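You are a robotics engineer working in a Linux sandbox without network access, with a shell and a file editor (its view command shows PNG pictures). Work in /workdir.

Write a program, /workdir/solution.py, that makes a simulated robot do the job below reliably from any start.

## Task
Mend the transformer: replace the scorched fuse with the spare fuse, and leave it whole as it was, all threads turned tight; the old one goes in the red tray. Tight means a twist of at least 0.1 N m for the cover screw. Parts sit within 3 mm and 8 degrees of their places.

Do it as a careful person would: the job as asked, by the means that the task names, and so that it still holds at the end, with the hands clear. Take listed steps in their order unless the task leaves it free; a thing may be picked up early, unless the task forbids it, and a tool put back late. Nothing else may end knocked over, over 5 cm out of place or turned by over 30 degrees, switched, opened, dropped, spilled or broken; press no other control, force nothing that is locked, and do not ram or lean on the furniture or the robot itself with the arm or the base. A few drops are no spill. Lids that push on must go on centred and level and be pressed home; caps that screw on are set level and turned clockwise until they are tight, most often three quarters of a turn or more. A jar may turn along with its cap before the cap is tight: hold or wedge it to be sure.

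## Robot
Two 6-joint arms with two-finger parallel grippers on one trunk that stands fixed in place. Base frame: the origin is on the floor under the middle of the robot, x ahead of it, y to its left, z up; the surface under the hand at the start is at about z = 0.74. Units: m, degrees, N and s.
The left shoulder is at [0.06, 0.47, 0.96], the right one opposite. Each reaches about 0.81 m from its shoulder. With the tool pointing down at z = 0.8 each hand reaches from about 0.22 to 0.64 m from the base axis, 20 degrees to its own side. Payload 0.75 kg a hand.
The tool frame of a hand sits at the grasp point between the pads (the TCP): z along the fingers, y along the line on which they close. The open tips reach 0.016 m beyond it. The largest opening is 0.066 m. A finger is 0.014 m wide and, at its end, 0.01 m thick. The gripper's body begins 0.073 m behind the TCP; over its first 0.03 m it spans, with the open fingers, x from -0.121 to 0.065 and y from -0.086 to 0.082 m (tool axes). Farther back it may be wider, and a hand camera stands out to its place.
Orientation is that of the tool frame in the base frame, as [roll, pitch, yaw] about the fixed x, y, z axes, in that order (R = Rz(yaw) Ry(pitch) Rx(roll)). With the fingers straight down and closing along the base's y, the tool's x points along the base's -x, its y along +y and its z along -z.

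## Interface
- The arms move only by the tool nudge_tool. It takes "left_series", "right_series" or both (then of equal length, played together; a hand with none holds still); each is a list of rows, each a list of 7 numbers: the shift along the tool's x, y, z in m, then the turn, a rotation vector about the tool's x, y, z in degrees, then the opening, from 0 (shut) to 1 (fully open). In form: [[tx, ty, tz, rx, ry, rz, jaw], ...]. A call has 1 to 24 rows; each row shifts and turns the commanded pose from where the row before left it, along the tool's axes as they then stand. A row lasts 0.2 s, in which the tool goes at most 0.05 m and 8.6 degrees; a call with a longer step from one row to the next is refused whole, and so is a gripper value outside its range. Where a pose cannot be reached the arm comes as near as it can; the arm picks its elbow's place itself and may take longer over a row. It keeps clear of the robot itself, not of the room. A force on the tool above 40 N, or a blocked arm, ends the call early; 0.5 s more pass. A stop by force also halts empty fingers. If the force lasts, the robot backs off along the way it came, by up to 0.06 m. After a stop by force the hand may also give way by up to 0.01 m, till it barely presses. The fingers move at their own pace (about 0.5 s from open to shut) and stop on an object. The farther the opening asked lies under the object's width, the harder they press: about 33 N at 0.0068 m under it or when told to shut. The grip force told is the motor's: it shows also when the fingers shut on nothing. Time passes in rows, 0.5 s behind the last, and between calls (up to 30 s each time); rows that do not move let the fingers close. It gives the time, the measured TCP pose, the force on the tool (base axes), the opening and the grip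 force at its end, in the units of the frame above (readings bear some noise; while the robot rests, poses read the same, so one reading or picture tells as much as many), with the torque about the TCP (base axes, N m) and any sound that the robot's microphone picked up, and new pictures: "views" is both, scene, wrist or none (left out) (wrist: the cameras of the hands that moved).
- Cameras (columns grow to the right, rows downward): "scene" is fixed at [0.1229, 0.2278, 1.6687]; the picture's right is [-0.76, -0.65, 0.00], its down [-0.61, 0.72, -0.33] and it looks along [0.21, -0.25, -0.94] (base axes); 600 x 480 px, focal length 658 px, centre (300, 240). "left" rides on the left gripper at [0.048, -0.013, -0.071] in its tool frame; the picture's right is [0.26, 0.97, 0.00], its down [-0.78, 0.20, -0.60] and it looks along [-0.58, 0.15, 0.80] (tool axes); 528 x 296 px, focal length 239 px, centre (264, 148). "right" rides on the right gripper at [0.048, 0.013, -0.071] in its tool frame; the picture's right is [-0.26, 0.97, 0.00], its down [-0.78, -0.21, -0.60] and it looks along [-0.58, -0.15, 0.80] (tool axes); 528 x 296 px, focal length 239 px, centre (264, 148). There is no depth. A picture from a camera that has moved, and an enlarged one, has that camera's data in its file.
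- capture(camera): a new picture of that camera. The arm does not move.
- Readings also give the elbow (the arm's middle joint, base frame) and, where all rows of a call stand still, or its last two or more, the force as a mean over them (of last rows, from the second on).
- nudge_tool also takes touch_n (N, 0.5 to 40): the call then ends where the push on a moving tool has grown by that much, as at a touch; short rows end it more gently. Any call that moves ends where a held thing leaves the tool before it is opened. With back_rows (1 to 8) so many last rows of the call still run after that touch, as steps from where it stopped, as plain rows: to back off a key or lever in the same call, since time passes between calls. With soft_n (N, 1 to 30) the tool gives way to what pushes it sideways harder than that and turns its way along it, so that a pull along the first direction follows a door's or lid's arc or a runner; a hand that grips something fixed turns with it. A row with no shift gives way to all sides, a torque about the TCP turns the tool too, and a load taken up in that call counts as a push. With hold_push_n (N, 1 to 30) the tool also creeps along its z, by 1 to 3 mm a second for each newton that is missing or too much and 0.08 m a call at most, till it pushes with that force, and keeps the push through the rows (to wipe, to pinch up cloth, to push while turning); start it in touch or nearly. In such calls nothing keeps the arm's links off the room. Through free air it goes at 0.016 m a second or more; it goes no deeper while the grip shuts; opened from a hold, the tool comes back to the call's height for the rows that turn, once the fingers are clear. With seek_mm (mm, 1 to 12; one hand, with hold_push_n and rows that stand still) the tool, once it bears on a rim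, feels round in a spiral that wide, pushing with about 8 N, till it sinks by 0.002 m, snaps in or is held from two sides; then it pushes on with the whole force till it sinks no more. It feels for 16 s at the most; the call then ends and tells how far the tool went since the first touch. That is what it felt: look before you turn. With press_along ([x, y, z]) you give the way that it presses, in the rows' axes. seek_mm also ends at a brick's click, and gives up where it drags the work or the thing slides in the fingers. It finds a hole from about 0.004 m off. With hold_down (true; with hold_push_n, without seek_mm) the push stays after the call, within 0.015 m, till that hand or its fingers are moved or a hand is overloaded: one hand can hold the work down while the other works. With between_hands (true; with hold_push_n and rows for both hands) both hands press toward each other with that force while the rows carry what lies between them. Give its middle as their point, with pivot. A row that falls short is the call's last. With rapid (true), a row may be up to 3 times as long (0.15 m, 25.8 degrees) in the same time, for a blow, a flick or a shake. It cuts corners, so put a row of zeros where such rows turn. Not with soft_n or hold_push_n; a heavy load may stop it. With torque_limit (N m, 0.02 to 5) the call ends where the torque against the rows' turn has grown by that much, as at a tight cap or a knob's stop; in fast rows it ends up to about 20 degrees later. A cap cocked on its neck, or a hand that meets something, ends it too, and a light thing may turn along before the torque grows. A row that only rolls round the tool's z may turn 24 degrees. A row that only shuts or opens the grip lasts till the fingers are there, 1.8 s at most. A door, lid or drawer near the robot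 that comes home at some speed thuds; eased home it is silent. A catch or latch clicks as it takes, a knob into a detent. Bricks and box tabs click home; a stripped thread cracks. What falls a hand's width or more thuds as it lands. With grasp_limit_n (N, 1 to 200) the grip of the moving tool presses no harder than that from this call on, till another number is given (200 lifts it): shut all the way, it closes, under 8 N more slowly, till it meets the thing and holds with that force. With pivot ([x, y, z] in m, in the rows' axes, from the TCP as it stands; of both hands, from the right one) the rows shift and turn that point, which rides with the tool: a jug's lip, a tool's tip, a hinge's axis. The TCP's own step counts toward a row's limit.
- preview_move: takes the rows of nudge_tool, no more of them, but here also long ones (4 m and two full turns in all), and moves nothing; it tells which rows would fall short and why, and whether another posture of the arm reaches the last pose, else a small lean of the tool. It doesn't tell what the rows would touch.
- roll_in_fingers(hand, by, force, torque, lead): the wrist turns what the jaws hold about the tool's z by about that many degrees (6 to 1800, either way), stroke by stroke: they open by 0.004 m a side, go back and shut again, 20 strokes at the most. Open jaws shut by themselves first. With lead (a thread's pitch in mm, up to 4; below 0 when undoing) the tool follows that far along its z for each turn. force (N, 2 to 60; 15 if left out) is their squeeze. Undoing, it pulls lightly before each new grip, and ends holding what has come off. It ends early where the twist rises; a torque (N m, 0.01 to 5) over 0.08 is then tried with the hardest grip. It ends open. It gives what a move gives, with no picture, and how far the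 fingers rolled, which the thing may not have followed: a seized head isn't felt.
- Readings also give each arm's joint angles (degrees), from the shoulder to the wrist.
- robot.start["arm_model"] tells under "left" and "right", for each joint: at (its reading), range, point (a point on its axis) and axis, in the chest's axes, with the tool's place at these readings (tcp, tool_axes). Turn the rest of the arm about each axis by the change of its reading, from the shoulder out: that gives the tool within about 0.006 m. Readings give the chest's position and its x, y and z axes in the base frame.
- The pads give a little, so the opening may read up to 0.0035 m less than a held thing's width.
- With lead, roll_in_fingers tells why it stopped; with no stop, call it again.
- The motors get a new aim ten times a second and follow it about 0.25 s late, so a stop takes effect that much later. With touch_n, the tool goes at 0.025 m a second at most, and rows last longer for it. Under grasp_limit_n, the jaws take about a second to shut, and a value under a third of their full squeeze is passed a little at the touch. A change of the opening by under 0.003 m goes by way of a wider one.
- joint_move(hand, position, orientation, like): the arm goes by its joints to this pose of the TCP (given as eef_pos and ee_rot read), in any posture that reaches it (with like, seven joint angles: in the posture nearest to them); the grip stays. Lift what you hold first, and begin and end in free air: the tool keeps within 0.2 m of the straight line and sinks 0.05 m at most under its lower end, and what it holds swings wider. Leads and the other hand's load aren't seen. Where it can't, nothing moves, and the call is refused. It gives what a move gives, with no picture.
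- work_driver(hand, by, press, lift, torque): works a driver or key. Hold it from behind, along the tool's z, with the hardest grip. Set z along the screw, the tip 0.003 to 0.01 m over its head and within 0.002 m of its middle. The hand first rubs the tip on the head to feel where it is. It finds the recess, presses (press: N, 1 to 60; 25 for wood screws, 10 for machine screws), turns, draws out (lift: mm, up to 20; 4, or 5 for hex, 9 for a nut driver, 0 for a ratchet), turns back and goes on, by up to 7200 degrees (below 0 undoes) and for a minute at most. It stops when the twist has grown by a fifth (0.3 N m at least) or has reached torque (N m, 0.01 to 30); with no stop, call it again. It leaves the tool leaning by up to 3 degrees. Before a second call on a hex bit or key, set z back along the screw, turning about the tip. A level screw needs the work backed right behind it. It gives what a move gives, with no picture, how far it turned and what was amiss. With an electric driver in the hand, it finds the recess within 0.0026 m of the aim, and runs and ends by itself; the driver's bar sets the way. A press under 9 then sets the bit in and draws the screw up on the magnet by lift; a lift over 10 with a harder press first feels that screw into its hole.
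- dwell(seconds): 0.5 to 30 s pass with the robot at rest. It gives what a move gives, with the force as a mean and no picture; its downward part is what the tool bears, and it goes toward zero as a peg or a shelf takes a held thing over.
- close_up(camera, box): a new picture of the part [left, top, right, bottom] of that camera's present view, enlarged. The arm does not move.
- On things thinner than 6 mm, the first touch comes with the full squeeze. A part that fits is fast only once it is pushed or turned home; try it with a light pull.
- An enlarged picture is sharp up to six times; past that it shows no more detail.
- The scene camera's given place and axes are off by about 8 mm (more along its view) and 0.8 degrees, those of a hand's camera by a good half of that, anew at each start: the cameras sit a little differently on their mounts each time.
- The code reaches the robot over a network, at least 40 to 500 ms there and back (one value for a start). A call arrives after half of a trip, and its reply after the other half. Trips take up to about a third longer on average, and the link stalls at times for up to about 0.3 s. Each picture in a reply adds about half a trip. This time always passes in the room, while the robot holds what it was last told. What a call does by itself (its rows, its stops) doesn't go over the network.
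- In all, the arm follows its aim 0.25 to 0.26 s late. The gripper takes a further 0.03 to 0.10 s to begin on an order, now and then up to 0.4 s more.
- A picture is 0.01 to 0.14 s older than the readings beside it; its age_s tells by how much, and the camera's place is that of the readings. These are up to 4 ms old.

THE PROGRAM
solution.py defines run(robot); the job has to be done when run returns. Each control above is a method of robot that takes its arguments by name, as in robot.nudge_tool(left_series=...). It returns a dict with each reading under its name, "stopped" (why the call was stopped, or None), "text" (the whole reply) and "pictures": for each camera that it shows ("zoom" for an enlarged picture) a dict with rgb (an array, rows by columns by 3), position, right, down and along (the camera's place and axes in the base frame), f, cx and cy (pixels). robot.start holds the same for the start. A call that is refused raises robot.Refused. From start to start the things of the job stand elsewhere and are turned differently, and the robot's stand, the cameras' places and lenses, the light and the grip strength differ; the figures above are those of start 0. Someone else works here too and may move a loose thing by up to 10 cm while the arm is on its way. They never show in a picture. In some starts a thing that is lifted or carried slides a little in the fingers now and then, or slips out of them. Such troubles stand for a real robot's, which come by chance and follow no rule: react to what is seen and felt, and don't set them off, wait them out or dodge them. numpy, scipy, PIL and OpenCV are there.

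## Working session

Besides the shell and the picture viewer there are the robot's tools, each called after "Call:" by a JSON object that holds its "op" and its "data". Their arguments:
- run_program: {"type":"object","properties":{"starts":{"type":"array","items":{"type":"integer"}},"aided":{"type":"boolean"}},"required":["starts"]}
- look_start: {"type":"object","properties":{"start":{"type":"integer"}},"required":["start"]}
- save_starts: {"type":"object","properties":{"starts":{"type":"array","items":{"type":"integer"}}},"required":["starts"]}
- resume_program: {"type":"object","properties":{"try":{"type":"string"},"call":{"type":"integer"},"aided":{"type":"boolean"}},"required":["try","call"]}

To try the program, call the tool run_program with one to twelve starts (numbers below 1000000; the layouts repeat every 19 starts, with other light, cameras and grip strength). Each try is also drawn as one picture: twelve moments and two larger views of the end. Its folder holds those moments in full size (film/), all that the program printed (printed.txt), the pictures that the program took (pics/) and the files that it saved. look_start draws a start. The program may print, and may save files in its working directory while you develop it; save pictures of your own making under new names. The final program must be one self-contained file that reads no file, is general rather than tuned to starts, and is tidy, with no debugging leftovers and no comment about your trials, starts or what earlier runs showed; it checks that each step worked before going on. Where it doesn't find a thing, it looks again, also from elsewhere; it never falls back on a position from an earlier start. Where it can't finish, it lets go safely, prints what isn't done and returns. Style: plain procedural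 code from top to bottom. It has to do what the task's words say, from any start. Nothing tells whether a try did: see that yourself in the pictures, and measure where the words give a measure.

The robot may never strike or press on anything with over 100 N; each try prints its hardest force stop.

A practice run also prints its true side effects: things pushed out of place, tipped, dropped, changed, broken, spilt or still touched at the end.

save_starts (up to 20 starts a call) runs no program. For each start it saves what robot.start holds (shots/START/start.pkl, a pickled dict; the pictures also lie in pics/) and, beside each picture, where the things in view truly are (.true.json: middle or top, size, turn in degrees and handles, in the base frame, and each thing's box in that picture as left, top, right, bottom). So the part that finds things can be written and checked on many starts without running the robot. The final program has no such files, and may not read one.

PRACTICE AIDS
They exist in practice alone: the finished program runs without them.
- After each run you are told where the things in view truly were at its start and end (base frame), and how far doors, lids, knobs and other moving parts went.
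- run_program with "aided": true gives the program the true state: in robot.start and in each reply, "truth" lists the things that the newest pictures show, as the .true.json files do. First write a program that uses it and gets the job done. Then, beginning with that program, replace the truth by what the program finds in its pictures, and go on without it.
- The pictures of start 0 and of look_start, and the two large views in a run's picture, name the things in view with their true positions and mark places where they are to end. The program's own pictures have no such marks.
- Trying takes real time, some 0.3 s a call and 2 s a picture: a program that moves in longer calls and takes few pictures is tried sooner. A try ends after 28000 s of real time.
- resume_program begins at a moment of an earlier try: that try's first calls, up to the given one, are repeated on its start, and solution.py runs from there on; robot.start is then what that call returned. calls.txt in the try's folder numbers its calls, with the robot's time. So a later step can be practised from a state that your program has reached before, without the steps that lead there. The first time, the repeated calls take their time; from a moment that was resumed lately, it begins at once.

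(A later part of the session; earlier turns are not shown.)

```bash
cd /workdir && cat src/10_geom.py src/20_models.py src/50_arm.py
```

```text
"""Replace the transformer's scorched fuse with the spare one and close it again."""
import cv2
import numpy as np
from scipy.spatial import ConvexHull
from scipy.spatial.transform import Rotation

TABLE = 0.74
MM = 0.001
HANDS = ("left", "right")
FUSES = ("spare", "scorched")
S = {}  # the robot, its newest readings and what is known of the table

inv = np.linalg.inv
norm = np.linalg.norm


class Failed(Exception):
    """A step could not be completed."""


# ---------------------------------------------------------------- poses (4 x 4 matrices)

def rot(vector):
    return Rotation.from_rotvec(vector).as_matrix()


def rotvec(R):
    return Rotation.from_matrix(R).as_rotvec()


def frame(R=None, p=(0, 0, 0)):
    T = np.eye(4)
    T[:3, 3] = p
    if R is not None:
        T[:3, :3] = R
    return T


def shift(x=0.0, y=0.0, z=0.0):
    return frame(p=(x, y, z))


def turn(x=0.0, y=0.0, z=0.0):
    """A turn given as a rotation vector in degrees."""
    return frame(rot(np.radians([x, y, z])))


def twist(x):
    return frame(rot(x[3:]), x[:3])


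def untwist(T):
    return np.r_[T[:3, 3], rotvec(T[:3, :3])]


def at(T, points):
    return np.asarray(points) @ T[:3, :3].T + T[:3, 3]


def unit(v):
    return v / np.maximum(norm(v, axis=-1, keepdims=True), 1e-12)


def wrap(degrees):
    return (degrees + 180) % 360 - 180


def heading(T):
    return np.degrees(np.arctan2(T[1, 0], T[0, 0]))


def lean(T):
    return np.degrees(np.arccos(min(1.0, abs(T[2, 2]))))


def level(xy, z, yaw):
    return shift(xy[0], xy[1], z) @ turn(z=yaw)


DOWN = turn(x=180)  # fingers down, the tool's x along the frame's x


# ---------------------------------------------------------------- shapes of the things (mm)

WARMTH = {"brass": 2, "copper": 2, "wood": 2, "red": 3, "orange": 3, "blue": -2}
LIGHTNESS = {"black": 0, "iron": 1, "plate": 2, "metal": 2, "white": 4}


def corners(x0, x1, y0, y1, z0, z1, r=0.0):
    (x0, x1), (y0, y1) = sorted((x0, x1)), sorted((y0, y1))
    return np.array([[x, y, z] for x in (x0 + r, x1 - r) for y in (y0 + r, y1 - r) for z in (z0 + r, z1 - r)])


def prism(r, z0, z1, sides=20):
    angles = np.arange(sides) * 2 * np.pi / sides
    return np.array([[r * np.cos(a), r * np.sin(a), z] for a in angles for z in (z0, z1)])


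def solid(points, stuff, r=0.0, outlined=True):
    """The convex hull of the points, rounded off by r."""
    planes = np.unique(ConvexHull(points * MM).equations.round(7), axis=0)
    planes[:, 3] -= r * MM
    return dict(points=points * MM, planes=planes, stuff=stuff, r=r * MM, outlined=outlined)


def block(x0, x1, y0, y1, z0, z1, stuff, r=0.0, outlined=True):
    return solid(corners(x0, x1, y0, y1, z0, z1, r), stuff, r, outlined)


def rounded_plan(x, y, r, z0, z1):
    return np.vstack([prism(r, z0, z1, 12) + [sx * (x - r), sy * (y - r), 0] for sx in (1, -1) for sy in (1, -1)])


def placed(model, T, **changes):
    return [dict(part, points=at(T, part["points"]), planes=part["planes"] @ inv(T), **changes) for part in model]


def finger_tip(width, side, length):
    return np.array([[x + dx * d, side * (width / MM / 2 + y + dy * d), 16 - d] for d in (0, length)
                     for x, dx in ((8.9, 0.206), (-0.9, -0.312)) for y, dy in ((0, 0.077), (1.45, 0.431))]) * MM


# The transformer's frame: origin in the middle of the seated cover's top, x toward the terminal block.
SEAT = shift(37.4 * MM, 0, -28 * MM)  # the fuse in its clips
COVER = [block(-65.5, 65.5, -27, 27, -55, 0, "blue", 1.5)]
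HEAD = [solid(np.r_[prism(5.5, 2.2, 2.8), prism(4, 2.8, 4)], "metal")]  # of the cover screw, less its mirroring side
BASE = [block(-68, 96, -29, 29, -60, -55, "plate"),
        solid(np.r_[corners(-62.5, 62.5, -23.5, 23.5, -55, -49), corners(-60.3, 60.3, -21.3, 21.3, -49, -47)], "black"),
        solid(prism(5.7, -47, -3, 6), "brass"),
        block(-57.6, -11.2, -9, 9, -47, -8, "iron"),
        block(-53, -17, -21, 21, -45, -17, "copper", 6, outlined=False),
        block(73, 92, -22, 22, -55, -42, "white", outlined=False)]
for end in (1, -1):
    BASE += [block(37.4 + end * 10.2, 37.4 + end * 22.8, -8.1, 8.1, -47, -33, "white", 0.6),
             block(37.4 + end * 19.85, 37.4 + end * 21.75, -7.5, 7.5, -33, -26.3, "brass", 0.3),
             block(37.4 + end * 11.8, 37.4 + end * 20.3, 5.65, 7.5, -33, -26.3, "brass", 0.3),
             block(37.4 + end * 11.8, 37.4 + end * 20.3, -5.65, -7.5, -33, -26.3, "brass", 0.3)]
FUSE = [solid(prism(r, x0, x1)[:, [2, 0, 1]], stuff)
        for r, x0, x1, stuff in ((5.0, -10.4, 10.4, "white"), (5.3, 10.4, 19, "metal"), (5.3, -19, -10.4, "metal"))]
PLAIN_FUSE = [solid(prism(5.2, -19, 19)[:, [2, 0, 1]], "metal")]  # for when its caps look as light as its body
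SCORCHED = [solid(prism(5.2, -19, 19)[:, [2, 0, 1]], "black")]
BOARD = [block(-27.3, 62.7, -20, 20, -24, -12, "wood")]  # the fuse rest, from the middle of the fuse on it
TRAY = [solid(rounded_plan(55, 40, 10, -24, 0), "red")]
STAND = [block(-40, 40, -40, 40, -66, 0, "wood")]


# ---------------------------------------------------------------- the arms

JOINTS = [0, 1, 3, 4, 5, 6]
SLACK = np.radians([0.22, 1.65, 0.5, 0.15, 0.3, 0.22])  # how far friction lets each joint's aim reverse unanswered
OPEN, AJAR, NARROW, SHUT = 1.0, 0.4, 0.3, 0.0
TIPS = 16 * MM  # from the TCP to the fingertips


def reading(hand, name):
    return S["now"][f"{hand}_{name}"]


def read_pose(hand):
    return frame(Rotation.from_euler("xyz", reading(hand, "ee_rot"), degrees=True).as_matrix(), reading(hand, "eef_pos"))


def tool(hand):
    """The tool's pose, corrected for what is known of the joints' zero errors."""
    return advanced(read_pose(hand), jacobian(hand) @ S["zero"][hand])


def width(hand):
    return reading(hand, "gripper_width")


def push(hand):
    """The upward force on the tool."""
    return reading(hand, "force")[2]


def heard(word):
    return any(word in line for line in S["sounds"])


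def shoulder(hand):
    return np.array(S["model"][hand]["point"][1]) + S["now"]["chest position"]


def bearing(hand, point):
    """The direction from the shoulder to a point (degrees)."""
    d = point[:2] - shoulder(hand)[:2]
    return np.degrees(np.arctan2(d[1], d[0]))


def wrist_roll(hand, T):
    """The last joint's angle at this pose of the tool."""
    return wrap(180 + bearing(hand, T[:3, 3]) - heading(T))


def stretch(hand, T):
    """How far the wrist is from the shoulder; the arm is straight at 0.61 m."""
    return norm(at(T, [0, 0, -0.2]) - shoulder(hand))


def within_reach(hand, T, limit=0.575):
    """The pose, leaned outward about the TCP as far as it takes to reach it."""
    a = np.radians(bearing(hand, T[:3, 3]))
    for angle in range(0, 46):
        leaned = frame(turn(angle * np.sin(a), -angle * np.cos(a))[:3, :3] @ T[:3, :3], T[:3, 3])
        if stretch(hand, leaned) <= limit:
            break
    return leaned


def jacobian(hand):
    model, T, points, axes = S["model"][hand], np.eye(4), [], []
    for j in JOINTS:
        point, axis = np.array(model["point"][j]), unit(np.array(model["axis"][j]))
        points.append(at(T, point))
        axes.append(T[:3, :3] @ axis)
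        T = T @ shift(*point) @ turn(*axis * (reading(hand, "joint angles")[j] - model["at"][j])) @ shift(*-point)
    return np.r_[np.cross(axes, at(T, model["tcp"]) - np.array(points)).T, np.transpose(axes)]


def gap(A, B):
    """From pose A to pose B, in the base frame's axes."""
    return np.r_[B[:3, 3] - A[:3, 3], rotvec(B[:3, :3] @ A[:3, :3].T)]


def advanced(T, d):
    return frame(rot(d[3:]) @ T[:3, :3], T[:3, 3] + d[:3])


def between(A, B, step=0.04, degrees=8.0):
    """Poses from A (left out) to B, no farther apart than a row may go."""
    d = gap(A, B)
    n = max(1, int(np.ceil(max(norm(d[:3]) / step, np.degrees(norm(d[3:])) / degrees))))
    return [advanced(A, d * k / n) for k in range(1, n + 1)]


def play(hand, path, **options):
    """Run through (pose, opening) pairs, the poses being relative to the hand's present aim.
    Returns why the arm stopped early, or None."""
    T, rows = np.eye(4), []
    for B, opening in path:
        x = untwist(inv(T) @ B)
        row = np.r_[x[:3].round(4), np.degrees(x[3:]).round(1)]
        T = T @ twist(np.r_[row[:3], np.radians(row[3:])])
        rows.append([*map(float, row), round(float(opening), 3)])
    S["sounds"] = []
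    for i in range(0, len(rows), 24):
        S["now"] = S["robot"].nudge_tool(**{hand + "_series": rows[i:i + 24]}, **options)
        S["jaw"][hand] = rows[i:i + 24][-1][6]
        S["sounds"] += [line for line in S["now"]["text"].split("\n") if "heard" in line]
        shorts(hand)  #D
        if S["now"]["stopped"]:
            say("STOPPED", S["now"]["stopped"])  #D
            break
    return S["now"]["stopped"]


def set_jaws(hand, opening, rows=2, **options):
    return play(hand, [(np.eye(4), opening)] * rows, **options)


def move(hand, goal, opening=None, via=(), step=0.04, rest=1, take_up=1.0, **options):
    """Take the hand from where it is measured to be to the goal, making up for the joints' friction."""
    opening = S["jaw"][hand] if opening is None else opening
    start, J = read_pose(hand), jacobian(hand)
    stations = [start] + [advanced(T, -J @ S["zero"][hand]) for T in (*via, goal)]
    last = stations[-2]
    wanted = np.linalg.solve(J, gap(last, stations[-1]))
    extra = (np.sign(wanted) * SLACK / 2 - S["slack"][hand]) * np.clip(abs(wanted) / np.radians(0.1), 0, 1) * take_up
    stations[-1] = advanced(stations[-1], J @ extra)
    if not via and abs(extra[1]) > SLACK[1] / 3:
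        stations.insert(1, advanced(start, J @ extra))
    poses = [T for A, B in zip(stations, stations[1:]) for T in between(A, B, step)]
    stopped = play(hand, [(inv(start) @ T, opening) for T in poses + poses[-1:] * rest], **options)
    done = np.linalg.solve(J, gap(last, read_pose(hand)))
    note(move=np.degrees([S["slack"][hand], wanted, extra, done]), hand=hand, stretch=stretch(hand, start), F=reading(hand, "force"))  #D
    slack = np.clip(S["slack"][hand] + wanted + extra - done, -SLACK / 2, SLACK / 2)
    S["slack"][hand] = np.where(abs(done) > np.radians(0.3), np.sign(done) * SLACK / 2, slack)
    return stopped


def creep(hand, goal, opening=None, step=3 * MM, **options):
    """A short move that leaves out the two joints that scatter most; the tool leans a little instead."""
    J, joints, axes = jacobian(hand), [1, 3, 4, 5], [0, 1, 2, 5]
    turns = np.linalg.solve(J[np.ix_(axes, joints)], gap(tool(hand), goal)[axes])
    leaning = advanced(tool(hand), J[:, joints] @ turns)
    return move(hand, leaning if lean(inv(goal) @ leaning) < 1.5 else goal, opening, step=step, **options)


def settle(hand, goal, within=1 * MM, tries=3, opening=None):
    """Close in on the goal in free air; the height counts half."""
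    for _ in range(tries):
        d = gap(tool(hand), goal)
        if norm(d[:3] * [1, 1, 0.5]) < within and norm(d[3:]) < np.radians(0.8):
            break
        move(hand, goal, opening, take_up=1.0 if norm(d[:3]) > 5 * MM else 0.7)


def sink(hand, goal, within=1 * MM, tries=4):
    """Close in on the goal without ever going up, so that the shoulder stays ready to press down."""
    for _ in range(tries):
        d = gap(tool(hand), goal)
        if norm(d[:2]) < within and d[2] > -1.5 * MM:
            break
        creep(hand, shift(z=min(0.0, -0.4 * MM - d[2])) @ goal, step=1.5 * MM)


def drag(hand, name, distance, **options):
    """Draw the thing that the fingers bear on away from the trunk; returns the shift made. The soft arm trails
    under the load, so its aim runs ahead and is taken back in the end."""
    start, aimed = tool(hand), 0.0

    def slide(length):
        T = tool(hand)
        play(hand, [(inv(T) @ B, S["jaw"][hand]) for B in between(T, shift(length) @ T, 2.5 * MM)], **options)
        return length

    for _ in range(5):
        left = distance - gap(start, tool(hand))[0]
        if left > 3 * MM:
            aimed += slide(min(left, 0.015))
            say("drawn", gap(start, tool(hand)) * K, st(hand))  #D
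    made = gap(start, tool(hand))[:2]
    slide(0.7 * (made[0] - aimed))
    S["drawn"][name] = S["drawn"].get(name, 0.0) + made[0]
    return shift(*made)


def hand_view(hand, picture=None):
    picture = picture or S["robot"].capture(camera=hand)["pictures"][hand]
    return make_view(picture, tool(hand) @ S["mount"][hand], tool(hand), width(hand))


def close_view(hand, point, size):
    """An enlarged picture about a point, at least size (m) high."""
    C = at(inv(tool(hand) @ S["mount"][hand]), point)
    lens = S["lens"][hand]
    full = np.array([lens["cx"], lens["cy"]])
    half = full * np.clip(size / 2 * lens["f"] / C[2] / full[1], 1 / 6, 1)
    middle = np.clip(pixels(lens, C), half, 2 * full - half)
    box = [int(round(b)) for b in (*(middle - half), *(middle + half))]
    return hand_view(hand, S["robot"].close_up(camera=hand, box=box)["pictures"]["zoom"])


def straighten(hand, X):
    """X is the seen pose of a thing that stands level: put its lean down to the wrist's zero errors."""
    before, axes = tool(hand), jacobian(hand)[3:5, 3:5]
    error = np.cross(X[:3, 2], [0, 0, 1])[:2]
    S["zero"][hand][3:5] += np.linalg.solve(axes.T @ axes + 0.01 * np.eye(2), axes.T @ error)
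    S["skew"][hand] = jacobian(hand) @ S["zero"][hand]
    X = tool(hand) @ inv(before) @ X
    return level(X[:2, 3], X[2, 3], heading(X))


def locate(view, model, guess, radius, tilt=1.0, heave=4 * MM):
    """Search round the guess, then fit; returns the pose and the share of its edges found."""
    X, _ = search(view, model, guess, radius, (-4, 0, 4))
    X, share = fit([view], model, X, [max(radius, 4 * MM)] * 2 + [heave, tilt, tilt, 4])
    say("locate", share, off(guess, X)); note(model=model, X=X)  #D
    return X, share
```

```bash
cd /workdir && cat src/65_look.py src/90_run.py
```

```text
# ---------------------------------------------------------------- keeping track of the things

def scene_view():
    picture = S["robot"].capture(camera="scene")["pictures"]["scene"]
    axes = Rotation.from_matrix(np.c_[picture["right"], picture["down"], picture["along"]]).as_matrix()
    return make_view(picture, frame(axes, picture["position"]))


def remember(name, X):
    """Note a thing's place; the base goes with a seated cover, and the spare with its rest.
    If the base turns out to face the other way, so does the cover that came off it."""
    if name == "base" and abs(wrap(heading(X) - heading(S["place"]["base"]))) > 90:
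        S["place"]["cover"] = S["place"]["cover"] @ turn(z=180)
    S["place"][name] = X
    if name == "cover" and S["where"]["cover"] == "base":
        S["place"]["base"] = X
    if name == "rest" and S["where"]["spare"] == "rest":
        S["place"]["spare"] = X
    return X


def recognise(name, views):
    """Note where the views show the thing; False if they do not."""
    seen = [sighting for view in views for sighting in sightings(view, name)]
    if name in FUSES:
        seen = [(score, X) for score, X in seen if room(X[None, :3, 3], [*FUSES, "rest"]) > 0]
    score, X = max(seen, key=lambda s: s[0], default=(0.0, None))
    say("recognise", name, sorted((round(s[0], 2) for s in seen), reverse=True)[:6], X if X is None else X[:3, 3])  #D
    if score < 0.5:
        return False
    note(model=THINGS[name]["model"], X=X)  #D
    middle = np.mean([Y[:3, 3] for s, Y in seen if s > 0.7 * score and norm(Y[:2, 3] - X[:2, 3]) < 0.06], 0)
    yaw, period = heading(X), THINGS[name]["period"]
    if name in S["place"]:
        yaw += period * round((heading(S["place"][name]) - yaw) / period)
    remember(name, level(middle[:2], middle[2], yaw))
    return True


OVERVIEWS = ((0.3, 1.08, 22, (0.32, 0.12)), (0.36, 1.02, 30, (0.42, 0.2)))


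def overview(x, z, pitch, ys):
    """Views of the whole table from the fixed camera and from every free hand."""
    clear_hands()
    views = [scene_view()]
    for hand in [hand for hand in HANDS if hand not in S["load"]]:
        shots = []
        for y in ys:
            pose = shift(x, y if hand == "left" else -y, z) @ turn(y=pitch) @ turn(z=180) @ DOWN
            travel(hand, within_reach(hand, pose), OPEN)
            shots.append((S["robot"].capture(camera=hand)["pictures"][hand], tool(hand)))
        if hand not in S["mount"]:
            pictures = [S["robot"].start["pictures"][hand]] + [picture for picture, _ in shots]
            S["mount"][hand], share = calibrate(pictures, hand, width(hand))
            say("mount", hand, share, off(nominal_mount(hand), S["mount"][hand]))  #D
        views += [make_view(picture, T @ S["mount"][hand], T, width(hand)) for picture, T in shots]
        stand_by(hand)
    return views


def survey(names):
    """Look the table over until all these things are found."""
    for sweep in OVERVIEWS:
        views = overview(*sweep)
        names = [name for name in names if not recognise(name, views)]
        if not names:
            return
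    raise Failed("cannot find the " + " or the ".join(names))


def approach(hand, name, grip):
    """Bring the open hand over the thing, following it if it has been moved."""
    for height, back in ((0.1, 0.04), (0.14, 0.07), (0.08, 0.01), (0.12, 0.09)):
        before = S["place"][name]
        travel(hand, within_reach(hand, shift(z=height) @ before @ grip @ shift(x=back)), OPEN)
        if not recognise(name, [hand_view(hand)]):
            survey([name])
        elif norm(S["place"][name][:2, 3] - before[:2, 3]) < 0.05:
            return
    raise Failed(f"cannot get a good look at the {name}")


def pinpoint(hand, name, model, radius, view=None, square_up=False, heave=4 * MM):
    """Fix the pose of a thing from close by. With square_up it also serves as a level for the wrist."""
    X, share = locate(view or hand_view(hand), model, S["place"][name], radius, 3.0 if square_up else 0.5, heave)
    if share < (0.5 if radius > 0.006 else 0.3):
        raise Failed(f"the {name} is not where it was")
    return remember(name, straighten(hand, X) if square_up else level(X[:2, 3], X[2, 3], heading(X)))


def look_at_tray(hand):
    """Find the tray from close by, following it if it has been moved; returns the view."""
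    for _ in range(4):
        before = S["place"]["tray"][:3, 3]
        travel(hand, viewpoint(hand, before), ignore=FUSES)
        view = hand_view(hand)
        if not recognise("tray", [view]):
            survey(["tray"])
        elif norm(S["place"]["tray"][:2, 3] - before[:2]) < 0.05:
            return view
    raise Failed("cannot get a good look at the tray")


def tray_filled(view):
    """Whether a patch of the tray's floor as large as a good part of a fuse is not red."""
    floor = np.array([[x, y, -19] for x in range(-48, 49, 2) for y in range(-33, 34, 2)]) * MM
    uv = project(view, at(S["place"]["tray"], floor))
    colour = sample(view["colour"], uv[in_sight(view, uv)])
    redness = colour[:, 0] / colour[:, 1].clip(0.02)
    say("tray filled", 4 * (redness < 0.62 * np.median(redness)).sum(), tr("scorched", "tray"))  #D
    return 4 * (redness < 0.62 * np.median(redness)).sum() > 50


def head_edges(view, X, model):
    points, normals = silhouette(view, inv(view["camera"]) @ X, model[0], 3.0)
    seen = in_sight(view, project(view, at(X, points)))
    return points[seen], normals[seen], np.tile([1, 0], (seen.sum(), 1))


def find_head(hand, cover, rise, loose):
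    """An enlarged view of the screw's head, its pose there, and how far it lies from the cover's middle
    if taken to stand this high. A loose screw, out of its thread, may lean."""
    view = close_view(hand, at(cover, [0, 0, rise]), 0.036)
    grid = np.arange(-6, 7, 3) * MM
    spread = [3 * MM, 3 * MM, 2 * MM, *[12 if loose else 0.1] * 2, 0.1]
    fits = [fit([view], HEAD, cover @ shift(x, y, rise), spread, (5, 3, 2, 2), head_edges)
            for x in grid for y in grid if np.hypot(x, y) < (7 if loose else 5) * MM]
    X, share = max(fits, key=lambda f: f[1])
    note(model=HEAD, X=X)  #D
    if share < 0.4:
        raise Failed("the cover screw is not to be seen")
    head = ground(view, project(view, at(X, [0, 0, 3 * MM])), cover[2, 3] + rise + 3 * MM)
    return view, X, at(inv(cover), head)[:2]


def cross_angle(view, X):
    """The angle of the cross in the screw's head against the cover, from 0 to 90 degrees."""
    angles = np.radians(np.arange(0, 360, 3))
    star = np.array([[[r * np.cos(a), r * np.sin(a), 4 * MM] for a in angles] for r in np.arange(1.2, 2.9, 0.4) * MM])
    best = (-9.0, 0)
    for x in np.linspace(-0.6, 0.6, 5) * MM:
        for y in np.linspace(-0.6, 0.6, 5) * MM:
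            light = np.log(sample(view["traits"], project(view, at(X, star + [x, y, 0])))[..., 1] + 0.05).mean(0)
            depth = np.minimum(np.roll(light, 11), np.roll(light, -11)) - light
            arms = sum(np.roll(depth, k) for k in (-2, -1, 0, 1, 2)).reshape(4, 30).mean(0)
            best = max(best, (arms.max(), 3 * arms.argmax()))
    return best[1]


def inspect_screw(hand, rise):
    """Look at the screw from along the cover. Returns how high its head stands if it is upright,
    and how far it leans out if it stands as high as expected."""
    grip = best_grip(hand, "cover", COVER_GRIP, ["base"])
    travel(hand, within_reach(hand, S["place"]["cover"] @ shift(z=0.045) @ grip @ shift(x=0.045), 0.588), OPEN)
    cover = pinpoint(hand, "cover", COVER, 0.012, square_up=True)
    view, _, offset = find_head(hand, cover, rise + 0.8 * MM, rise > 4 * MM)
    ray = np.r_[offset, rise + 3.8 * MM] - at(inv(cover), view["camera"][:3, 3])
    height = rise - ray[2] * (offset @ ray[:2]) / (ray[:2] @ ray[:2])
    say("inspect", height * 1e3, offset * 1e3, tr("screw", "cover"))  #D
    return height, offset


# ---------------------------------------------------------------- the job

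def begin(robot):
    start = robot.start
    S.clear()
    S.update(robot=robot, now=start, model=start["arm_model"], sounds=[], place={}, mount={}, load={}, ground={})
    S.update(rise=0.0, misses=0, trunk=np.array([0.15, 0.814]), drawn={})
    S["lens"] = {hand: {key: start["pictures"][hand][key] for key in ("f", "cx", "cy")} for hand in HANDS}
    S["jaw"] = {hand: OPEN for hand in HANDS}
    for key in ("slack", "zero", "skew"):
        S[key] = {hand: np.zeros(6) for hand in HANDS}
    S["where"] = {"cover": "base", "scorched": "clips", "spare": "rest"}
    S["home"], S["origin"] = dict(S["where"]), {}
    S["at work"] = set(HANDS)


def working_hand():
    """Of the hands that reach the transformer with ease, the one nearer to the spare."""
    reach = {hand: stretch(hand, S["place"]["cover"] @ DOWN) for hand in HANDS}
    able = [hand for hand in HANDS if reach[hand] < 0.535] or [min(HANDS, key=reach.get)]
    return min(able, key=lambda hand: stretch(hand, S["place"]["spare"] @ DOWN))


def find_things(_):
    for hand in HANDS:
        move(hand, within_reach(hand, raised(tool(hand), 1.05)))
    survey(["cover", "tray", "rest", "stand"])
    S["hand"] = working_hand()
    say("hand", S["hand"])  #D


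def note_loss(hand):
    """A thing has slipped out of the fingers: back to where it was taken from, or onto what lay under it."""
    name, held = S["load"].pop(hand)
    X = tool(hand) @ held
    if name == "cover" and norm(X[:2, 3] - S["place"]["base"][:2, 3]) < 0.015:
        S["where"][name] = "base"
    elif norm(X[:2, 3] - S["place"][name][:2, 3]) < 0.015:
        S["where"][name] = S["origin"][name]
        return
    else:
        S["where"][name] = "table"
    S["place"][name] = level(X[:2, 3], THINGS[name]["z"], heading(X))


def regroup():
    """After a mishap: put down what is still held and lift the hands clear."""
    for hand in sorted(S["at work"]):
        if hand in S["load"] and not gripping(hand):
            note_loss(hand)
        if hand not in S["load"]:
            set_jaws(hand, max(S["jaw"][hand], AJAR))
        rise_by(hand, 0.045)
        if hand in S["load"] and S["load"][hand][0] == "cover":
            park_cover(hand)
        elif hand in S["load"]:
            lay_fuse(hand, relay_place(hand, hand, 0, S["load"][hand][0])[1])


def attempt(step):
    """Try a step a few times; True once it has passed its checks."""
    for count in range(6):
        try:
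            if count:
                regroup()
            step(S.get("hand"))
            return True
        except (Failed, S["robot"].Refused) as trouble:
            print(f"{step.__name__}: {trouble}")
            say("TROUBLE", step.__name__, trouble, tr("cover", "base", "screw", "spare", "scorched", "tray"))  #D
    return False


def let_go():
    """Lower whatever is still held until it bears, and open the fingers."""
    for hand in list(S["load"]):
        move(hand, shift(z=TABLE + TIPS - tool(hand)[2, 3]) @ tool(hand), step=0.005, touch_n=15)
        set_jaws(hand, OPEN)
        del S["load"][hand]
        rise_by(hand, 0.06)


def withdraw():
    for action in (regroup, let_go, clear_hands):
        try:
            action()
        except (Failed, S["robot"].Refused) as trouble:
            print(f"{action.__name__}: {trouble}")


STEPS = [(find_things, "find the things"),
         (open_transformer, "undo the screw and take the cover off"),
         (bin_old_fuse, "put the scorched fuse in the tray"),
         (fit_spare, "fit the spare fuse"),
         (close_transformer, "put the cover back"),
         (tighten_screw, "tighten the cover screw")]


def run(robot):
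    begin(robot)
    for i, (step, _) in enumerate(STEPS):
        mark(step.__name__)  #D
        if not attempt(step):
            print("Not done: " + "; ".join(words for _, words in STEPS[i:]))
            break
    withdraw()
```

```bash
cd /workdir && cat src/70_screw.py src/75_cover.py
```

```text
# ---------------------------------------------------------------- the cover screw

STILL = np.eye(4)
PITCH, THREAD = 1 * MM, 6 * MM  # the lead of a turn, and how far the screw goes into its post
TIGHT = 0.1  # N m


def over_screw(hand, roll, height=0.0):
    """The fingertips at this height above the cover, round the screw, with the wrist at this angle."""
    point = S["place"]["cover"][:3, 3]
    return level(point[:2], point[2] + TIPS + height, 180 + bearing(hand, point) - roll) @ DOWN


def stroke_range(hand):
    """The wrist angles between which the gripper swings clear of the screwdriver."""
    rolls = np.arange(-160, 161, 10)
    space = np.array([min(0.045, room(arm_points(hand, over_screw(hand, r)), ["cover", "base"])) for r in rolls])
    options = [(space[i:i + n + 1].min() + 1e-3 * n - 2e-5 * abs(rolls[i] + 5 * n), rolls[i], rolls[i + n])
               for n in (24, 21, 15, 12) for i in range(len(rolls) - n)]
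    say("stroke range", max(options))  #D
    return max(options)[1:]


def spin(degrees, opening, step=22, start=STILL):
    n = int(np.ceil(abs(degrees) / step))
    return [(start @ turn(z=degrees * k / n), opening) for k in range(1, n + 1)]


def sight_screw(hand):
    """Place the cover's middle by the screw's head, and note the angle of its cross.
    Returns how far the head has moved since the last look, both against the cover and against the table."""
    place = S["place"]["cover"][:2, 3]
    cover = pinpoint(hand, "cover", COVER, 0.006, heave=0.01 * MM)
    view, X, offset = find_head(hand, cover, S["rise"], S["rise"] > 4 * MM)
    remember("cover", cover @ shift(*offset))
    before, S["offset"], S["cross"] = S.get("offset", offset), offset, cross_angle(view, X)
    say("sight", offset * 1e3, S["cross"], tr("screw"))  #D
    return min(norm(offset - before), norm(S["place"]["cover"][:2, 3] - place))


def come_to_screw(hand, roll):
    """Bring the hand over the screw and set the open fingertips on the cover, since touch tells its height best."""
    travel(hand, over_screw(hand, roll, 0.045), OPEN)
    pinpoint(hand, "cover", COVER, 0.012, square_up=True, heave=1 * MM)
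    move(hand, over_screw(hand, roll, 0.02), AJAR)
    sight_screw(hand)
    move(hand, over_screw(hand, roll, 5 * MM), step=0.01)
    play(hand, [(STILL, AJAR)] * 9, hold_push_n=2)
    error = tool(hand)[2, 3] - over_screw(hand, roll)[2, 3]
    say("feel", error * 1e3, st(hand))  #D
    remember("cover", shift(z=np.clip(error, -5 * MM, 5 * MM)) @ S["place"]["cover"])
    play(hand, [(shift(z=-0.014), AJAR), (shift(z=-0.028), AJAR)])
    S["slack"][hand][1] = -SLACK[1] / 2
    sight_screw(hand)


def grip_head(hand, roll):
    """Lower the fingertips round the head to just above the cover and shut them; False if they miss."""
    goal = over_screw(hand, roll, 1 * MM + max(0.0, S["rise"] - 2 * MM) / 3)
    settle(hand, shift(z=9 * MM) @ goal, 2 * MM, 2)
    for k in range(4):
        creep(hand, goal, take_up=1.0 if k == 0 else 0.5)
        miss = -gap(tool(hand), goal)
        say("land", off(goal, tool(hand))[:3], st(hand))  #D
        if norm(miss[:2]) < (1.2 if S["rise"] > 5 * MM else 2) * MM and (miss[2] < 0.5 * MM or push(hand) > 9):
            break
    if norm(miss[:2]) > 4 * MM or miss[2] > 2.5 * MM:
        return False
    play(hand, [(STILL, 0.3), (STILL, 0.2), (STILL, SHUT)])
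    return 7.5 * MM < width(hand) < 13 * MM


def wrench(hand, roll, degrees, step=22, **options):
    """Turn the screw once by the wrist (clockwise above 0), let go and wind back. Returns how far the
    fingers turned with the head between them, and whether the twist stopped them."""
    gripped = grip_head(hand, roll)
    before, stopped, turned = heading(tool(hand)), None, 0.0
    if gripped:
        stopped = play(hand, [(STILL, SHUT)] * 2 + spin(degrees, SHUT, step), hold_push_n=5, **options)
        turned = degrees / 2 + wrap(before - heading(tool(hand)) - degrees / 2)
    held = gripped and width(hand) > 7.5 * MM
    say("stroke", gripped, turned, st(hand), tr("screw", "base"))  #D
    eased, lifted = shift(z=-0.5 * MM * max(0.0, push(hand))), shift(z=-0.028)
    release = [(eased, S["jaw"][hand]), (eased, AJAR), (eased, AJAR), (lifted, AJAR)]
    if play(hand, release + spin(-turned, AJAR, start=lifted)):
        set_jaws(hand, AJAR)
        travel(hand, over_screw(hand, roll, 0.028))
    S["slack"][hand][1] = -SLACK[1] / 2
    return turned * held, held and "torque" in (stopped or "")


def stroke(hand, roll, degrees, step=22, **options):
    """One turn of the wrist and a look at what it did. Returns how far the fingers turned,
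    how far the screw's cross stayed behind them, and whether the twist stopped them."""
    cross, rise = S["cross"], S["rise"]
    turned, felt = wrench(hand, roll, degrees, step, **options)
    S["tipped"] = sight_screw(hand) > 3 * MM and rise > 4 * MM
    lag = abs(wrap(4 * (cross - S["cross"] - turned))) / 4
    if lag < 20:
        S["rise"] = np.clip(rise - turned / 360 * PITCH, 0, THREAD)
    say("lag", lag, "rise", S["rise"] * 1e3, "TIPPED" * bool(S["tipped"]))  #D
    return abs(turned), lag, felt


def draw_out_transformer(hand):
    """If the transformer stands too near the trunk for the hand, draw it a little away by its screw."""
    for _ in range(2):
        X = S["place"]["cover"]
        grips = [(X @ COVER_GRIP, OPEN)] + [(X @ turn(z=flip) @ SEAT @ fuse_grip(), AJAR) for flip in (0, 180)]
        distance = shortfall(hand, "base", grips, ["cover", "base"])
        if distance < 5 * MM:
            return
        roll = np.clip(wrist_roll(hand, shift(*X[:3, 3]) @ DOWN), -135, 135)
        come_to_screw(hand, roll)
        if grip_head(hand, roll):
            remember("cover", drag(hand, "base", distance) @ S["place"]["cover"])
        set_jaws(hand, AJAR)
        inspect_screw(hand, S["rise"])


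def loosen_screw(hand):
    """Undo the screw until it is out of its thread; it stays standing in the cover's hole."""
    approach(hand, "cover", best_grip(hand, "cover", COVER_GRIP, ["base"]))
    height, _ = inspect_screw(hand, S["rise"])
    S["rise"] = min(height, THREAD - 1 * MM) if height > 2 * MM else 0.0
    draw_out_transformer(hand)
    low, high = stroke_range(hand)
    come_to_screw(hand, high)
    left = max(THREAD - S["rise"], 2 * MM) / PITCH * 360 + 400
    for _ in range(5000 // (high - low)):
        turned, lag, _ = stroke(hand, high, low - high)
        left -= turned * (lag < 20)
        if left < 0 or S["tipped"]:
            height, offset = inspect_screw(hand, THREAD)
            if norm(offset) > 3 * MM if S["tipped"] else height > THREAD - 1.5 * MM:
                S["rise"] = THREAD
                return
            come_to_screw(hand, high)
    S["rise"] = min(S["rise"], THREAD - 1 * MM)
    raise Failed("the cover screw does not come loose")


def tighten_screw(hand):
    """Run the screw in until at least the twist asked for is felt, it turns no more and its head is down."""
    approach(hand, "cover", best_grip(hand, "cover", COVER_GRIP, ["base"]))
    if S["rise"] > 4 * MM and norm(inspect_screw(hand, S["rise"])[1]) > 3 * MM:
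        S["rise"] = THREAD
        close_transformer(hand)
    low, high = stroke_range(hand)
    come_to_screw(hand, low)
    running, felt, twist_limit = True, False, 0.13
    for _ in range(32):
        if running and S["rise"] > 1.2 * MM:
            turned, lag, _ = stroke(hand, low, high - low)
            running = S["rise"] > 3 * MM or (turned > 0 and lag < 20)
        elif not felt:
            turned, lag, felt = stroke(hand, low, 130, step=5.5, torque_limit=twist_limit)
            if lag > 20:
                twist_limit = max(TIGHT, twist_limit - 0.015)
        else:
            turned, lag, _ = stroke(hand, low, 45, step=4)
            if turned > 40 and lag > 30:
                break
            felt = turned < 40 or lag > 8
        if S["tipped"]:
            raise Failed("the cover screw seems to have tipped over")
    else:
        raise Failed("the cover screw does not get tight")
    S["rise"] = np.clip(inspect_screw(hand, 0.0)[0], 0, THREAD)
    if S["rise"] > 2 * MM:
        raise Failed("the cover screw sticks before it is down")


# ---------------------------------------------------------------- the cover

CLAMP = 0.66  # the full squeeze on the cover, yet too wide to catch the screw should the cover slip


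def rise_by(hand, height, opening=None):
    """Straight up, as far as the arm allows."""
    move(hand, within_reach(hand, shift(z=height) @ tool(hand), 0.594), opening, step=0.015)


def gripping(hand):
    return width(hand) > (0.048 if S["load"][hand][0] == "cover" else 7 * MM)


def check_grip(hand):
    if not gripping(hand):
        raise Failed(f"the {S['load'][hand][0]} slipped out of the fingers")


def take_load(hand, name, X):
    """Note that the fingers have shut on the thing at the pose X; they square it and centre it."""
    held = inv(tool(hand)) @ X
    x, y = unit(held[:3, 0] * [1, 0, 1]), [0, np.sign(held[1, 1]), 0]
    S["load"][hand] = (name, frame(np.c_[x, y, np.cross(x, y)], held[:3, 3] * [1, 0, 1]))
    S["origin"][name], S["where"][name] = S["where"][name], "hand"


def cover_in_hand(hand):
    """The cover's pose in the tool's frame, looked up anew in case it has slid or swung."""
    check_grip(hand)
    view, guess = hand_view(hand), tool(hand) @ S["load"][hand][1]
    spread = [0.3 * MM, 0.5 * MM, 3 * MM, 1, 5, 1.5]
    X, share = fit([view], COVER, guess, spread)
    if share < 0.7:
        X, share = max((fit([view], COVER, guess @ shift(z=-slide * MM) @ turn(y=swing), spread)
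                        for slide in (-4, 0, 4, 8, 12) for swing in range(-24, 25, 6)), key=lambda f: f[1])
    say("cover in hand", share, off(guess, X), st(hand), tr("cover")); note(model=COVER, X=X)  #D
    if share > 0.5:
        S["load"][hand] = ("cover", inv(tool(hand)) @ X)
    return S["load"][hand][1]


def cover_grip(hand):
    """The grip that suits both the cover where it is and its place on the base."""
    return max((COVER_GRIP, turn(z=180) @ COVER_GRIP),
               key=lambda G: min(ease(hand, S["place"][name] @ G, ["cover", "base"]) for name in ("cover", "base")))


def take_cover(hand):
    """Grip the cover across its middle and lift it clear."""
    approach(hand, "cover", cover_grip(hand))
    grip = cover_grip(hand)
    travel(hand, S["place"]["cover"] @ shift(z=0.05) @ grip, OPEN)
    X = pinpoint(hand, "cover", COVER, 0.012, square_up=True)
    settle(hand, X @ shift(z=0.028) @ grip, 1.5 * MM)
    X = pinpoint(hand, "cover", COVER, 0.004)
    move(hand, X @ shift(z=2 * MM) @ grip, step=0.012)
    sink(hand, X @ grip, 1.5 * MM, 3)
    X = pinpoint(hand, "cover", COVER, 0.004)
    play(hand, [(STILL, 0.85), (STILL, CLAMP)])
    take_load(hand, "cover", X)
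    S.setdefault("seat height", (tool(hand) @ cover_in_hand(hand))[2, 3])
    rise_by(hand, 0.03)
    check_grip(hand)
    rise_by(hand, 0.037)
    cover_in_hand(hand)


def cover_offset(hand, X):
    """Where the middle of the held cover is, seen from the pose X."""
    check_grip(hand)
    say("offset", off(X, tool(hand) @ S["load"][hand][1]), st(hand))  #D
    return (inv(X) @ tool(hand) @ S["load"][hand][1])[:3, 3]


def carry_cover(hand, X):
    """Carry the cover over the pose X and lower it most of the way."""
    held = S["load"][hand][1]
    travel(hand, X @ shift(z=0.075) @ inv(held), load=at(held, COVER_RIM), ignore=["cover"])
    held = cover_in_hand(hand)
    settle(hand, X @ shift(z=0.064) @ inv(held), 1.5 * MM)
    for z in (0.045, 0.03, 0.018):
        stopped = move(hand, X @ shift(z=z) @ inv(held), step=0.005, touch_n=20)
        held = cover_in_hand(hand)
        if lean(tool(hand) @ held) > 4 or (stopped and cover_offset(hand, X)[2] > z + 5 * MM):
            raise Failed("the cover meets something on its way down")


def press_cover(hand, X):
    """Lower the cover until it bears; returns how high above the pose X that is."""
    play(hand, [(STILL, CLAMP)] * 10, hold_push_n=4)
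    play(hand, [(STILL, CLAMP)] * 4, hold_push_n=1)
    cover_in_hand(hand)
    return cover_offset(hand, X)[2]


def release_cover(hand, where):
    X = tool(hand) @ S["load"].pop(hand)[1]
    play(hand, [(STILL, 0.85), (STILL, OPEN)])
    S["where"]["cover"] = where
    remember("cover", level(X[:2, 3], X[2, 3], heading(X)))
    rise_by(hand, 0.045)
    pinpoint(hand, "cover", COVER, 0.012)
    say("released", tr("cover", "base", "screw"))  #D


def park_cover(hand):
    """Stand the held cover on the table; if the base turns out to hang under it, take both back."""
    spot = parking_place(hand, inv(S["load"][hand][1]))
    spot[2, 3] = S["seat height"] - 5 * MM
    carry_cover(hand, spot)
    if press_cover(hand, spot) < 7 * MM:
        return release_cover(hand, "table")
    if S["origin"]["cover"] == "base":
        rise_by(hand, 0.05)
        carry_cover(hand, S["place"]["base"])
        press_cover(hand, S["place"]["base"])
        release_cover(hand, "base")
        S["rise"] = THREAD - 2 * MM
    raise Failed("the cover cannot be put down")


def open_transformer(hand):
    """Undo the screw, lift the cover with the loose screw in it, and stand it on the table."""
    if S["where"]["cover"] == "base":
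        if S["rise"] < THREAD:
            loosen_screw(hand)
        take_cover(hand)
        park_cover(hand)


def hover(hand, X):
    """Hold the cover over the pose X, with the tip of the hanging screw just clear of the post."""
    for _ in range(8):
        x, y, z = cover_offset(hand, X)
        goal = X @ shift(z=np.clip(z - 0.5 * MM, 11 * MM, max(12 * MM, z - 3 * MM))) @ inv(S["load"][hand][1])
        if z < 9.8 * MM:
            creep(hand, shift(z=16 * MM - z) @ tool(hand), step=1.5 * MM)
        elif np.hypot(x, y) > 0.7 * MM or z > 13.5 * MM or lean(inv(goal) @ tool(hand)) > 1.5:
            creep(hand, goal, step=1 * MM)
        else:
            break


def screw_in_hand(hand, rise):
    """How far the screw's head lies from the middle of the held cover, if taken to stand this high."""
    return find_head(hand, tool(hand) @ S["load"][hand][1], rise, rise > 0)[2]


def seat_cover(hand, X):
    """Lower the cover so that it slides over the base and the screw's tip drops into the post. If the cover
    hangs on an edge, or the tip lands beside the bore and the screw leans, raise it for another go."""
    for nudge in ((0, 0), (0, 0), (0, 1), (0, -1), (1, 0), (-1, 0)):
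        aim = X @ shift(*np.array(nudge) * MM)
        if cover_offset(hand, X)[2] < 9.8 * MM:
            creep(hand, shift(z=17 * MM - cover_offset(hand, X)[2]) @ tool(hand), step=1.5 * MM)
        hanging = screw_in_hand(hand, 0.0)
        say("hanging", hanging * 1e3)  #D
        hover(hand, aim @ shift(*-hanging))
        for _ in range(2):
            if cover_offset(hand, X)[2] > 4.8 * MM:
                creep(hand, aim @ shift(z=3.5 * MM) @ inv(S["load"][hand][1]), step=1 * MM)
        if lean(tool(hand) @ cover_in_hand(hand)) > 2.2 or cover_offset(hand, X)[2] > 5.5 * MM:
            say("hung", tr("screw", "cover", "base"))  #D
            continue
        leaning = screw_in_hand(hand, THREAD - cover_offset(hand, X)[2])
        say("peck", leaning * 1e3, tr("screw", "cover", "base"))  #D
        if norm(leaning) < 3 * MM and abs(press_cover(hand, X)) < 2.5 * MM:
            leaning = screw_in_hand(hand, THREAD)
            say("down", leaning * 1e3, tr("screw", "cover", "base"))  #D
            if norm(leaning) < 3 * MM:
                return
    raise Failed("the cover does not go down over the base with its screw in the post")


def close_transformer(hand):
    """Put the cover back. The base is measured from the posture in which the hand will set the cover on it."""
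    open_transformer(hand)
    find_base(hand)
    for height in (0.045, 0.018):
        travel(hand, S["place"]["base"] @ shift(z=height) @ cover_grip(hand), OPEN)
        X = pinpoint(hand, "base", BASE, 0.006, square_up=True)
    X, zero = level(X[:2, 3], S["seat height"], heading(X)), S["zero"][hand].copy()
    close_view(hand, X[:3, 3], 0.04); note(model=BASE, X=X)  #D
    say("seat", X[:3, 3] * 1e3, S["place"]["base"][2, 3] * 1e3, tr("base"))  #D
    take_cover(hand)
    S["zero"][hand] = zero
    carry_cover(hand, X)
    seat_cover(hand, X)
    release_cover(hand, "base")
    S["rise"] = THREAD
```

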